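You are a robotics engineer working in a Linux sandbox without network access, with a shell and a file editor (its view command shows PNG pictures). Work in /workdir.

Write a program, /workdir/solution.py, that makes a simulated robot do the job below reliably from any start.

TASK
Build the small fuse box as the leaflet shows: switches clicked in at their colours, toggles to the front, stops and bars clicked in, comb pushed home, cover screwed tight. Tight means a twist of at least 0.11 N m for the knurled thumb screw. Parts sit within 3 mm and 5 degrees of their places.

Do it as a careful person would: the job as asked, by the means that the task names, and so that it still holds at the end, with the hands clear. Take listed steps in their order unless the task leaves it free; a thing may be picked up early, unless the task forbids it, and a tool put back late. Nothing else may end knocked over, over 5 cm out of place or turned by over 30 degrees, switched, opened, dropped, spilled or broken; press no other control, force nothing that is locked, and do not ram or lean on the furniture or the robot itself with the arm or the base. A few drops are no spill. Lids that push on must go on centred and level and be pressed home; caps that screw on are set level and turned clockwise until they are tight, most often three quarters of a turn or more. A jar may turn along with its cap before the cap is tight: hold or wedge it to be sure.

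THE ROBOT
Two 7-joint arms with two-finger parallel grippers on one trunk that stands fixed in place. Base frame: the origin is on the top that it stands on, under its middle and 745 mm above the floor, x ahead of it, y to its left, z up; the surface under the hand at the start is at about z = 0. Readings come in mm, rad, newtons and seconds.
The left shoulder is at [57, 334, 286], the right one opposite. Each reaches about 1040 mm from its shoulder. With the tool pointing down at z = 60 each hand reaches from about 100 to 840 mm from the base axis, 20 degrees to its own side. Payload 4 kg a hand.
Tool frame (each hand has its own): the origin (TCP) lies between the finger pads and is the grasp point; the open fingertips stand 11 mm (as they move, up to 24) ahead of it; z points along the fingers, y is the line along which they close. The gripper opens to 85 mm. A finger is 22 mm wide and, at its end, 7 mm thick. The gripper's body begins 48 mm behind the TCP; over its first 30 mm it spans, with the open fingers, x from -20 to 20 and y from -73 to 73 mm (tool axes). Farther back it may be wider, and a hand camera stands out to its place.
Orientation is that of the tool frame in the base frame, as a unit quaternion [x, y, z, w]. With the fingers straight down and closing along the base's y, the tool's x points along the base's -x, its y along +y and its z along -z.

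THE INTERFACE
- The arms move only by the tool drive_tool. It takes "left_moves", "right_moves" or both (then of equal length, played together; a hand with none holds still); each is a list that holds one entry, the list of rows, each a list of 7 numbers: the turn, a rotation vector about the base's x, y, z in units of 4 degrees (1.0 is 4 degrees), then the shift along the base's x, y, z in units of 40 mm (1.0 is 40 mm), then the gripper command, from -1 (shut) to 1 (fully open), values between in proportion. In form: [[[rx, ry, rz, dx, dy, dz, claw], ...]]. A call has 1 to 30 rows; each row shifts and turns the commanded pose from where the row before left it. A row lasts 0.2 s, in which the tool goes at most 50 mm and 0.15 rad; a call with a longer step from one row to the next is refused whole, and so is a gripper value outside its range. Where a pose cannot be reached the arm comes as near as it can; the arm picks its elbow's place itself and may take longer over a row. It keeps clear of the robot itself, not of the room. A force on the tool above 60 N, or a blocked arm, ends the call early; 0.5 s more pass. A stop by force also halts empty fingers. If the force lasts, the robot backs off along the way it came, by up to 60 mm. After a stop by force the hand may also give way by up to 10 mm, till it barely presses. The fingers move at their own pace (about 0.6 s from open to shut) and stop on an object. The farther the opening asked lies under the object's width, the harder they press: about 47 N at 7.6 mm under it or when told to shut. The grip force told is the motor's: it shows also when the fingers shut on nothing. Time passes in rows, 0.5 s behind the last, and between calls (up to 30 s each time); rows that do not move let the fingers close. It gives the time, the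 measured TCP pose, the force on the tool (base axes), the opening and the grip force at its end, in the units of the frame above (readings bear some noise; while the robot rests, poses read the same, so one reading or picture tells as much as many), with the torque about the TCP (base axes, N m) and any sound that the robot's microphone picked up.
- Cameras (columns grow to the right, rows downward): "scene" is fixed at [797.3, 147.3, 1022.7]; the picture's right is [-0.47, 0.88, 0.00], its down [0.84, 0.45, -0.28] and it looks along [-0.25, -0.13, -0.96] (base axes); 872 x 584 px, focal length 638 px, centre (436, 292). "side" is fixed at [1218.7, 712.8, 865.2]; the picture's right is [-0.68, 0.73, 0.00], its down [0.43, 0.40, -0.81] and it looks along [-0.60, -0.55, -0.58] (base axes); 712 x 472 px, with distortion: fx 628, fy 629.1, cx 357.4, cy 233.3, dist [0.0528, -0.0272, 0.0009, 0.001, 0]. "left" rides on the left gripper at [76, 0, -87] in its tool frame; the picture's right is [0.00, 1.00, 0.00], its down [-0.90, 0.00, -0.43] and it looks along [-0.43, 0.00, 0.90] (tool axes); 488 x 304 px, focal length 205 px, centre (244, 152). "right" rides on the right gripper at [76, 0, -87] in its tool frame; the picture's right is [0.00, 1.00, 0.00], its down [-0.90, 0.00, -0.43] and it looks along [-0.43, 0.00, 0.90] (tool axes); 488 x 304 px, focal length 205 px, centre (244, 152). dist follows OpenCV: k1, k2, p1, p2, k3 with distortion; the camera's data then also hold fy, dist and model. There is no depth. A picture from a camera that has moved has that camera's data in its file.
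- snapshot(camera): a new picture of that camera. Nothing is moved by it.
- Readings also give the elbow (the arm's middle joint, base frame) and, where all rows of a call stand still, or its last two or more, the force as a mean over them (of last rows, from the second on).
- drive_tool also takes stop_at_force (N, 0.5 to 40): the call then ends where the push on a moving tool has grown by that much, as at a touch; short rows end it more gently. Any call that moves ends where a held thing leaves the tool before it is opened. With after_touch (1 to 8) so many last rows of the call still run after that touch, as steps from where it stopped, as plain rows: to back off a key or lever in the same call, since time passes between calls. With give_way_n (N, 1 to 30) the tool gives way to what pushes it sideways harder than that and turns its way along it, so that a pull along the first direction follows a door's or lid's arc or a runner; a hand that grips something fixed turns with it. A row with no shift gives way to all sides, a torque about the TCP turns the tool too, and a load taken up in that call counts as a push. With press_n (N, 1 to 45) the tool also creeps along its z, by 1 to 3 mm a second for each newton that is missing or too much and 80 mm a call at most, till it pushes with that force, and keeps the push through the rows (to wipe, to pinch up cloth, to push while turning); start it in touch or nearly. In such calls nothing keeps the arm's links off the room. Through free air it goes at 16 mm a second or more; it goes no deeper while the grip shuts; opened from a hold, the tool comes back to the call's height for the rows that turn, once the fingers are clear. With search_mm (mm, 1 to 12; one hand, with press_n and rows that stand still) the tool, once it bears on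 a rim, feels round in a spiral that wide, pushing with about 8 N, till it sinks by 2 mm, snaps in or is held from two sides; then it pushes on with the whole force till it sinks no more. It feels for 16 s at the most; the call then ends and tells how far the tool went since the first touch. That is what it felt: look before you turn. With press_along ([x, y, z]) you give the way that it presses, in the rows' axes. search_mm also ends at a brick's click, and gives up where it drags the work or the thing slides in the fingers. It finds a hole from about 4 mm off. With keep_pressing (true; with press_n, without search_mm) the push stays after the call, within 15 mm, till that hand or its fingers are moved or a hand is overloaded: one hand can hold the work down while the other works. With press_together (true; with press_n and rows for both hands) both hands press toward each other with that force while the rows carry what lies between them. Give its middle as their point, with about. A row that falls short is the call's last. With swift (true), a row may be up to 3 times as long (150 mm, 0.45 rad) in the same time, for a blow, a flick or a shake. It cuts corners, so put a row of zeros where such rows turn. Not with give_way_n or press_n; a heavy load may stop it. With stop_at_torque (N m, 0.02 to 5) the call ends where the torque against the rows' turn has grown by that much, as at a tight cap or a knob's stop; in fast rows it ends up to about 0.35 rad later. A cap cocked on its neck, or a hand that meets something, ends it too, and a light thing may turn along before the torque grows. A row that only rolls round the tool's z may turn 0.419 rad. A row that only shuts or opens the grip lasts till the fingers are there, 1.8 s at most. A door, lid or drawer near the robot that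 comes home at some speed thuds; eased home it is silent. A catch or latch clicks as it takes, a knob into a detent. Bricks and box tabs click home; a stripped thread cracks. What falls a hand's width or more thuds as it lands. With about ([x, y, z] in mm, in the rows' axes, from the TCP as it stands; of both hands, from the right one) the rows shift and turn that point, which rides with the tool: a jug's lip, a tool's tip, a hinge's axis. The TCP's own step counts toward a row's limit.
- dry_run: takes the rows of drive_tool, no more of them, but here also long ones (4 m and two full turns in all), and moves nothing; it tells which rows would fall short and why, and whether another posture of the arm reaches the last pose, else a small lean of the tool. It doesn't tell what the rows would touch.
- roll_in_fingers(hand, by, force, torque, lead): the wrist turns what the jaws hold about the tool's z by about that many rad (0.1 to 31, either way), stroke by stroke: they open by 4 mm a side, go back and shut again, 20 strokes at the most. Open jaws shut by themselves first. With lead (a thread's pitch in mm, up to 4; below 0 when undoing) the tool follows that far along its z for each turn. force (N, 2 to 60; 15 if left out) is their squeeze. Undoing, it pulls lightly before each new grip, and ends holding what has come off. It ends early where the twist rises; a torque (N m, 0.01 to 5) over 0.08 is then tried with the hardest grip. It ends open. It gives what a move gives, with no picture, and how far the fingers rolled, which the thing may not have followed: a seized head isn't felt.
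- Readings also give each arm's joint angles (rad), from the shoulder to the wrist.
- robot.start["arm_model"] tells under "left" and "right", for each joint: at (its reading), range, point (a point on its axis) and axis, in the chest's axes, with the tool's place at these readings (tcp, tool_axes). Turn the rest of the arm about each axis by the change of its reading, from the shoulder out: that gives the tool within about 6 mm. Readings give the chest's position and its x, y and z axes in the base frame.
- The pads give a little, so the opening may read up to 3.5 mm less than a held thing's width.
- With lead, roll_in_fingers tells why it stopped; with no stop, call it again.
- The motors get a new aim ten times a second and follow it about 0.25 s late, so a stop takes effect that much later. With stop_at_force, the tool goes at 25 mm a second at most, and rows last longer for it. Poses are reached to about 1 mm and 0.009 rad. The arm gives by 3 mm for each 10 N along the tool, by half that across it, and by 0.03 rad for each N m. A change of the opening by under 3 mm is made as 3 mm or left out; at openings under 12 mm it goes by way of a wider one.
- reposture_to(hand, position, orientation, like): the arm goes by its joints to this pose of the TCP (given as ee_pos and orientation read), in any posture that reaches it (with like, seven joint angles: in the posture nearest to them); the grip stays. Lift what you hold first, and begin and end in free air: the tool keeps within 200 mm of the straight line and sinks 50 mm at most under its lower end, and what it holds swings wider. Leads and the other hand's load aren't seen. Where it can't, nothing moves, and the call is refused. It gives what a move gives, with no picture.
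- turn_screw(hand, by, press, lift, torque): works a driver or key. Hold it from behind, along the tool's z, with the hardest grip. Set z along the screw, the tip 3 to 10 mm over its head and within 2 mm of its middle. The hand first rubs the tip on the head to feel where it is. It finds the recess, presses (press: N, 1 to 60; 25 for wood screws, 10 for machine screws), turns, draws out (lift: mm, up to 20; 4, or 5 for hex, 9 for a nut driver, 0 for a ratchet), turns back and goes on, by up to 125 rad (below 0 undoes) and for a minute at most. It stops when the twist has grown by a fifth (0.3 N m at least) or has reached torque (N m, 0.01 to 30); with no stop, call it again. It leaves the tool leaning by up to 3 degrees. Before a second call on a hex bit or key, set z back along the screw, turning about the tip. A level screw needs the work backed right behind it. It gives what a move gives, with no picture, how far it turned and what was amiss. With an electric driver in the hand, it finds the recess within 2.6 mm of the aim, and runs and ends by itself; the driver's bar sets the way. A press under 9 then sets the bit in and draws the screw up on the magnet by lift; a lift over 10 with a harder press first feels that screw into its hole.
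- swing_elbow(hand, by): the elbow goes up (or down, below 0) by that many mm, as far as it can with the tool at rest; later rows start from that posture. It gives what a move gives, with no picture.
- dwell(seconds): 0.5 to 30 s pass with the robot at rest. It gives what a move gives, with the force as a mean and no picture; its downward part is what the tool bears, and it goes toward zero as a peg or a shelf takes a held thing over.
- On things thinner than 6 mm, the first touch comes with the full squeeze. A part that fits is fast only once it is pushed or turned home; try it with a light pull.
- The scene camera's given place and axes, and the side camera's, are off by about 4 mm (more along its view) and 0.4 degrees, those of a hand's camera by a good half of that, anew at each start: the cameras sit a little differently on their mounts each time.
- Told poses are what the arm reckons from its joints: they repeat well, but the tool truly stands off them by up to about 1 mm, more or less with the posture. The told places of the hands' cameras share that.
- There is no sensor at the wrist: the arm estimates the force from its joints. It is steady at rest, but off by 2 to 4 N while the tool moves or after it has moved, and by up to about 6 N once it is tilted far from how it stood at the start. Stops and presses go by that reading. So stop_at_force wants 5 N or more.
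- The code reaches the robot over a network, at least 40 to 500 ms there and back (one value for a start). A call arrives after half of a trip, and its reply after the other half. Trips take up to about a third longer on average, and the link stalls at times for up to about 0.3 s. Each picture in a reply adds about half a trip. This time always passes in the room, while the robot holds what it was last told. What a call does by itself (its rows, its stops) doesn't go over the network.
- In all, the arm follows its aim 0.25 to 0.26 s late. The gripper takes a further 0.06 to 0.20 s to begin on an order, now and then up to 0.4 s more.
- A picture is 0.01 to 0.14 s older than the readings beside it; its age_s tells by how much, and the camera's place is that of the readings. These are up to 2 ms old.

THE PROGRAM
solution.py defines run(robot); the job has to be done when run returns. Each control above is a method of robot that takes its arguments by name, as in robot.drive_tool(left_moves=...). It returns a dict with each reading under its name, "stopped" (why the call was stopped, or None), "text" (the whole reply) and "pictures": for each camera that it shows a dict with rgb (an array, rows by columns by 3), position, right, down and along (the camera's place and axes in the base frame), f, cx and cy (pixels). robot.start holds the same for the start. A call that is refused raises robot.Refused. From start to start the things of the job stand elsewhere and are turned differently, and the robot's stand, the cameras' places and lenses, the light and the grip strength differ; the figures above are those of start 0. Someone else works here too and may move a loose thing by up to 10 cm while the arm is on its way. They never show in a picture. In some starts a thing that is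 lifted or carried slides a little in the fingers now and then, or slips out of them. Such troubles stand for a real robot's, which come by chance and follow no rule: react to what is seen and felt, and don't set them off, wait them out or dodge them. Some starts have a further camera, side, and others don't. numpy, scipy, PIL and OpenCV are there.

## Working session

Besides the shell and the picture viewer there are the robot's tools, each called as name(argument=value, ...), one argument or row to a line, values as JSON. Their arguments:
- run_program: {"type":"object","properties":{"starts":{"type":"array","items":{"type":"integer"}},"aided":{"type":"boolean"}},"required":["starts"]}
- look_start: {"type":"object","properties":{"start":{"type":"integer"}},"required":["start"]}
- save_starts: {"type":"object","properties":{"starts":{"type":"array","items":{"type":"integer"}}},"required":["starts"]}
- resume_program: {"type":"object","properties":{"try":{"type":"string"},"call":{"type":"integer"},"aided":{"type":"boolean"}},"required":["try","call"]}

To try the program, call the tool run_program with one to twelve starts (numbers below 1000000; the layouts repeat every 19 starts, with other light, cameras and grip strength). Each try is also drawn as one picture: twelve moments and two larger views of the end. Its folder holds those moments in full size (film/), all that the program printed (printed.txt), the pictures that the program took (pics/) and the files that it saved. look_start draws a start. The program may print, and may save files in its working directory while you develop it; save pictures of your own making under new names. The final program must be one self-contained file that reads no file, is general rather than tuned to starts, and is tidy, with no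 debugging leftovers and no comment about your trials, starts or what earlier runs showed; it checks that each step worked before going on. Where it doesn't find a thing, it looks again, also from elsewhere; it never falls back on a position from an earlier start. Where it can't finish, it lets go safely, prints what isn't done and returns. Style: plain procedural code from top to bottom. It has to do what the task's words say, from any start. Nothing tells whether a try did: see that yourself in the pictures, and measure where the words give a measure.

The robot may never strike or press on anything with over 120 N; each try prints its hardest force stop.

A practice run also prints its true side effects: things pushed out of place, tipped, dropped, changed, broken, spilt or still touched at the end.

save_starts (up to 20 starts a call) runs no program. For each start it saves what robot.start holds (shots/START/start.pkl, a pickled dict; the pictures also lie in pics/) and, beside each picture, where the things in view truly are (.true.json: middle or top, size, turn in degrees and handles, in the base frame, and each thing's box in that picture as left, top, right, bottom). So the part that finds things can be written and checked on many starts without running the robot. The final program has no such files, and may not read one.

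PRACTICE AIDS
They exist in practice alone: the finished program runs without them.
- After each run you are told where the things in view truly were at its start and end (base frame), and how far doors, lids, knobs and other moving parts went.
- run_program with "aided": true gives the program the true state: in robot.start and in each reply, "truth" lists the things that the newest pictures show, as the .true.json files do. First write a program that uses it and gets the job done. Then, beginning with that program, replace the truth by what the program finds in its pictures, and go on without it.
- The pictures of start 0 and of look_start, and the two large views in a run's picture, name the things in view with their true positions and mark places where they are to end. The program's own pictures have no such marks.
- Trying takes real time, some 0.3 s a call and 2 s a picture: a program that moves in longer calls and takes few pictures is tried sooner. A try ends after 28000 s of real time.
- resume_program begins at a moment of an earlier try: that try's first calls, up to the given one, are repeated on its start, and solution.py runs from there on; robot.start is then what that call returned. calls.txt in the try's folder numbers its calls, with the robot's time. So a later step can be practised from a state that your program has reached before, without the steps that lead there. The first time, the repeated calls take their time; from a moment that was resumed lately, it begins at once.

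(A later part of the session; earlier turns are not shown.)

View /workdir/pics/v.png

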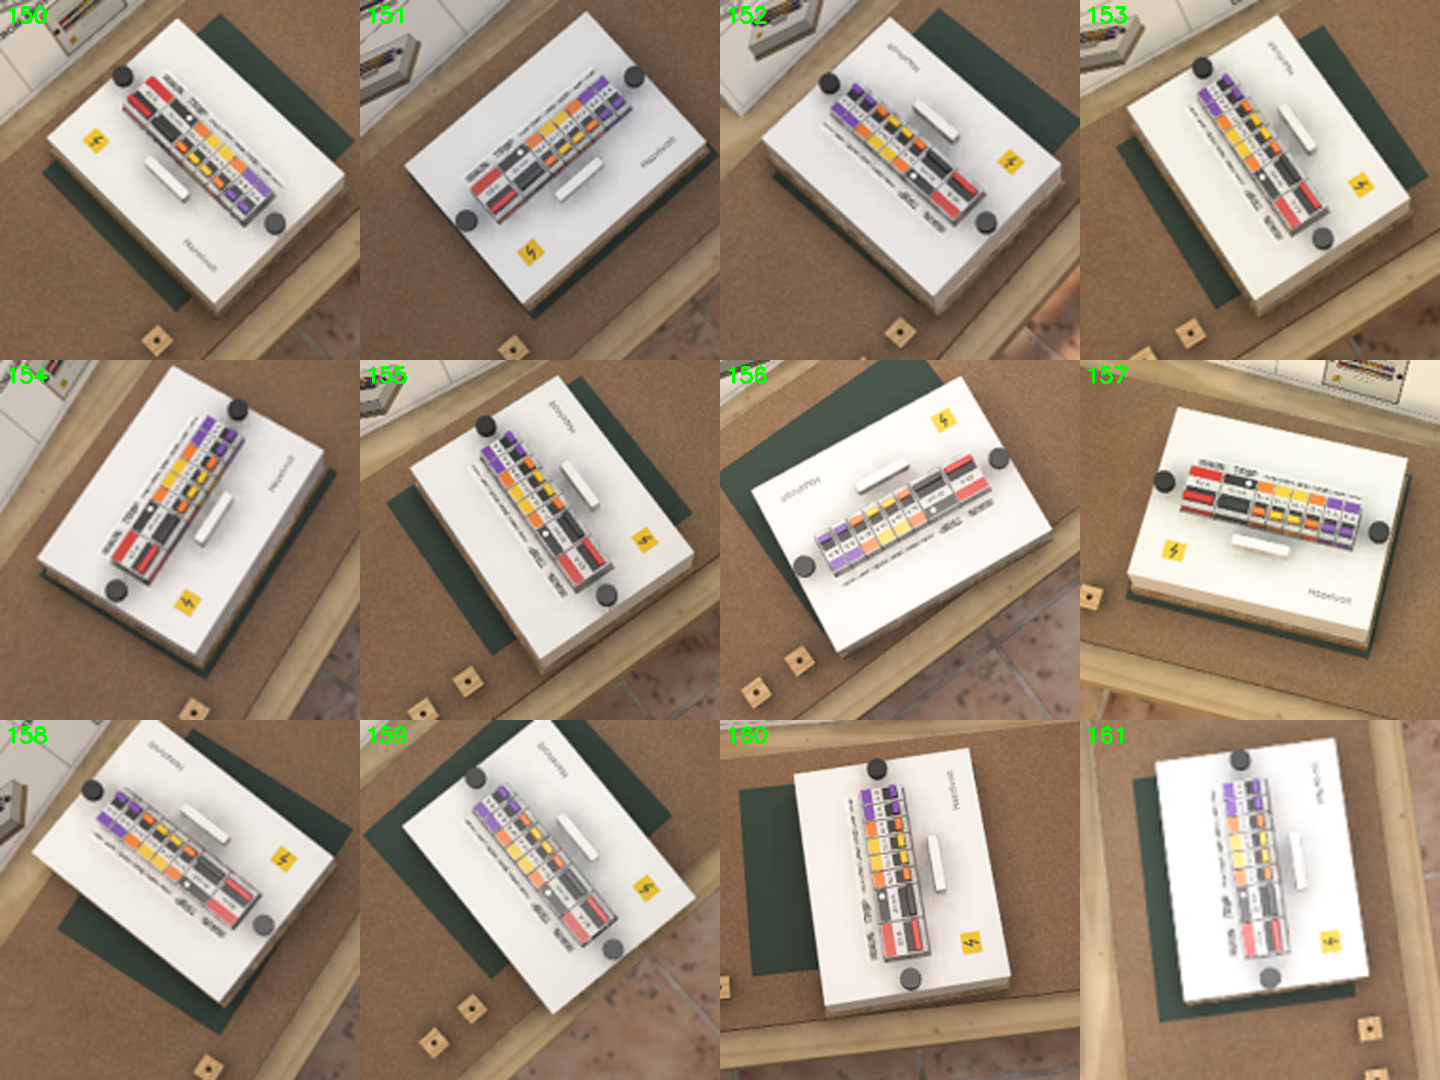

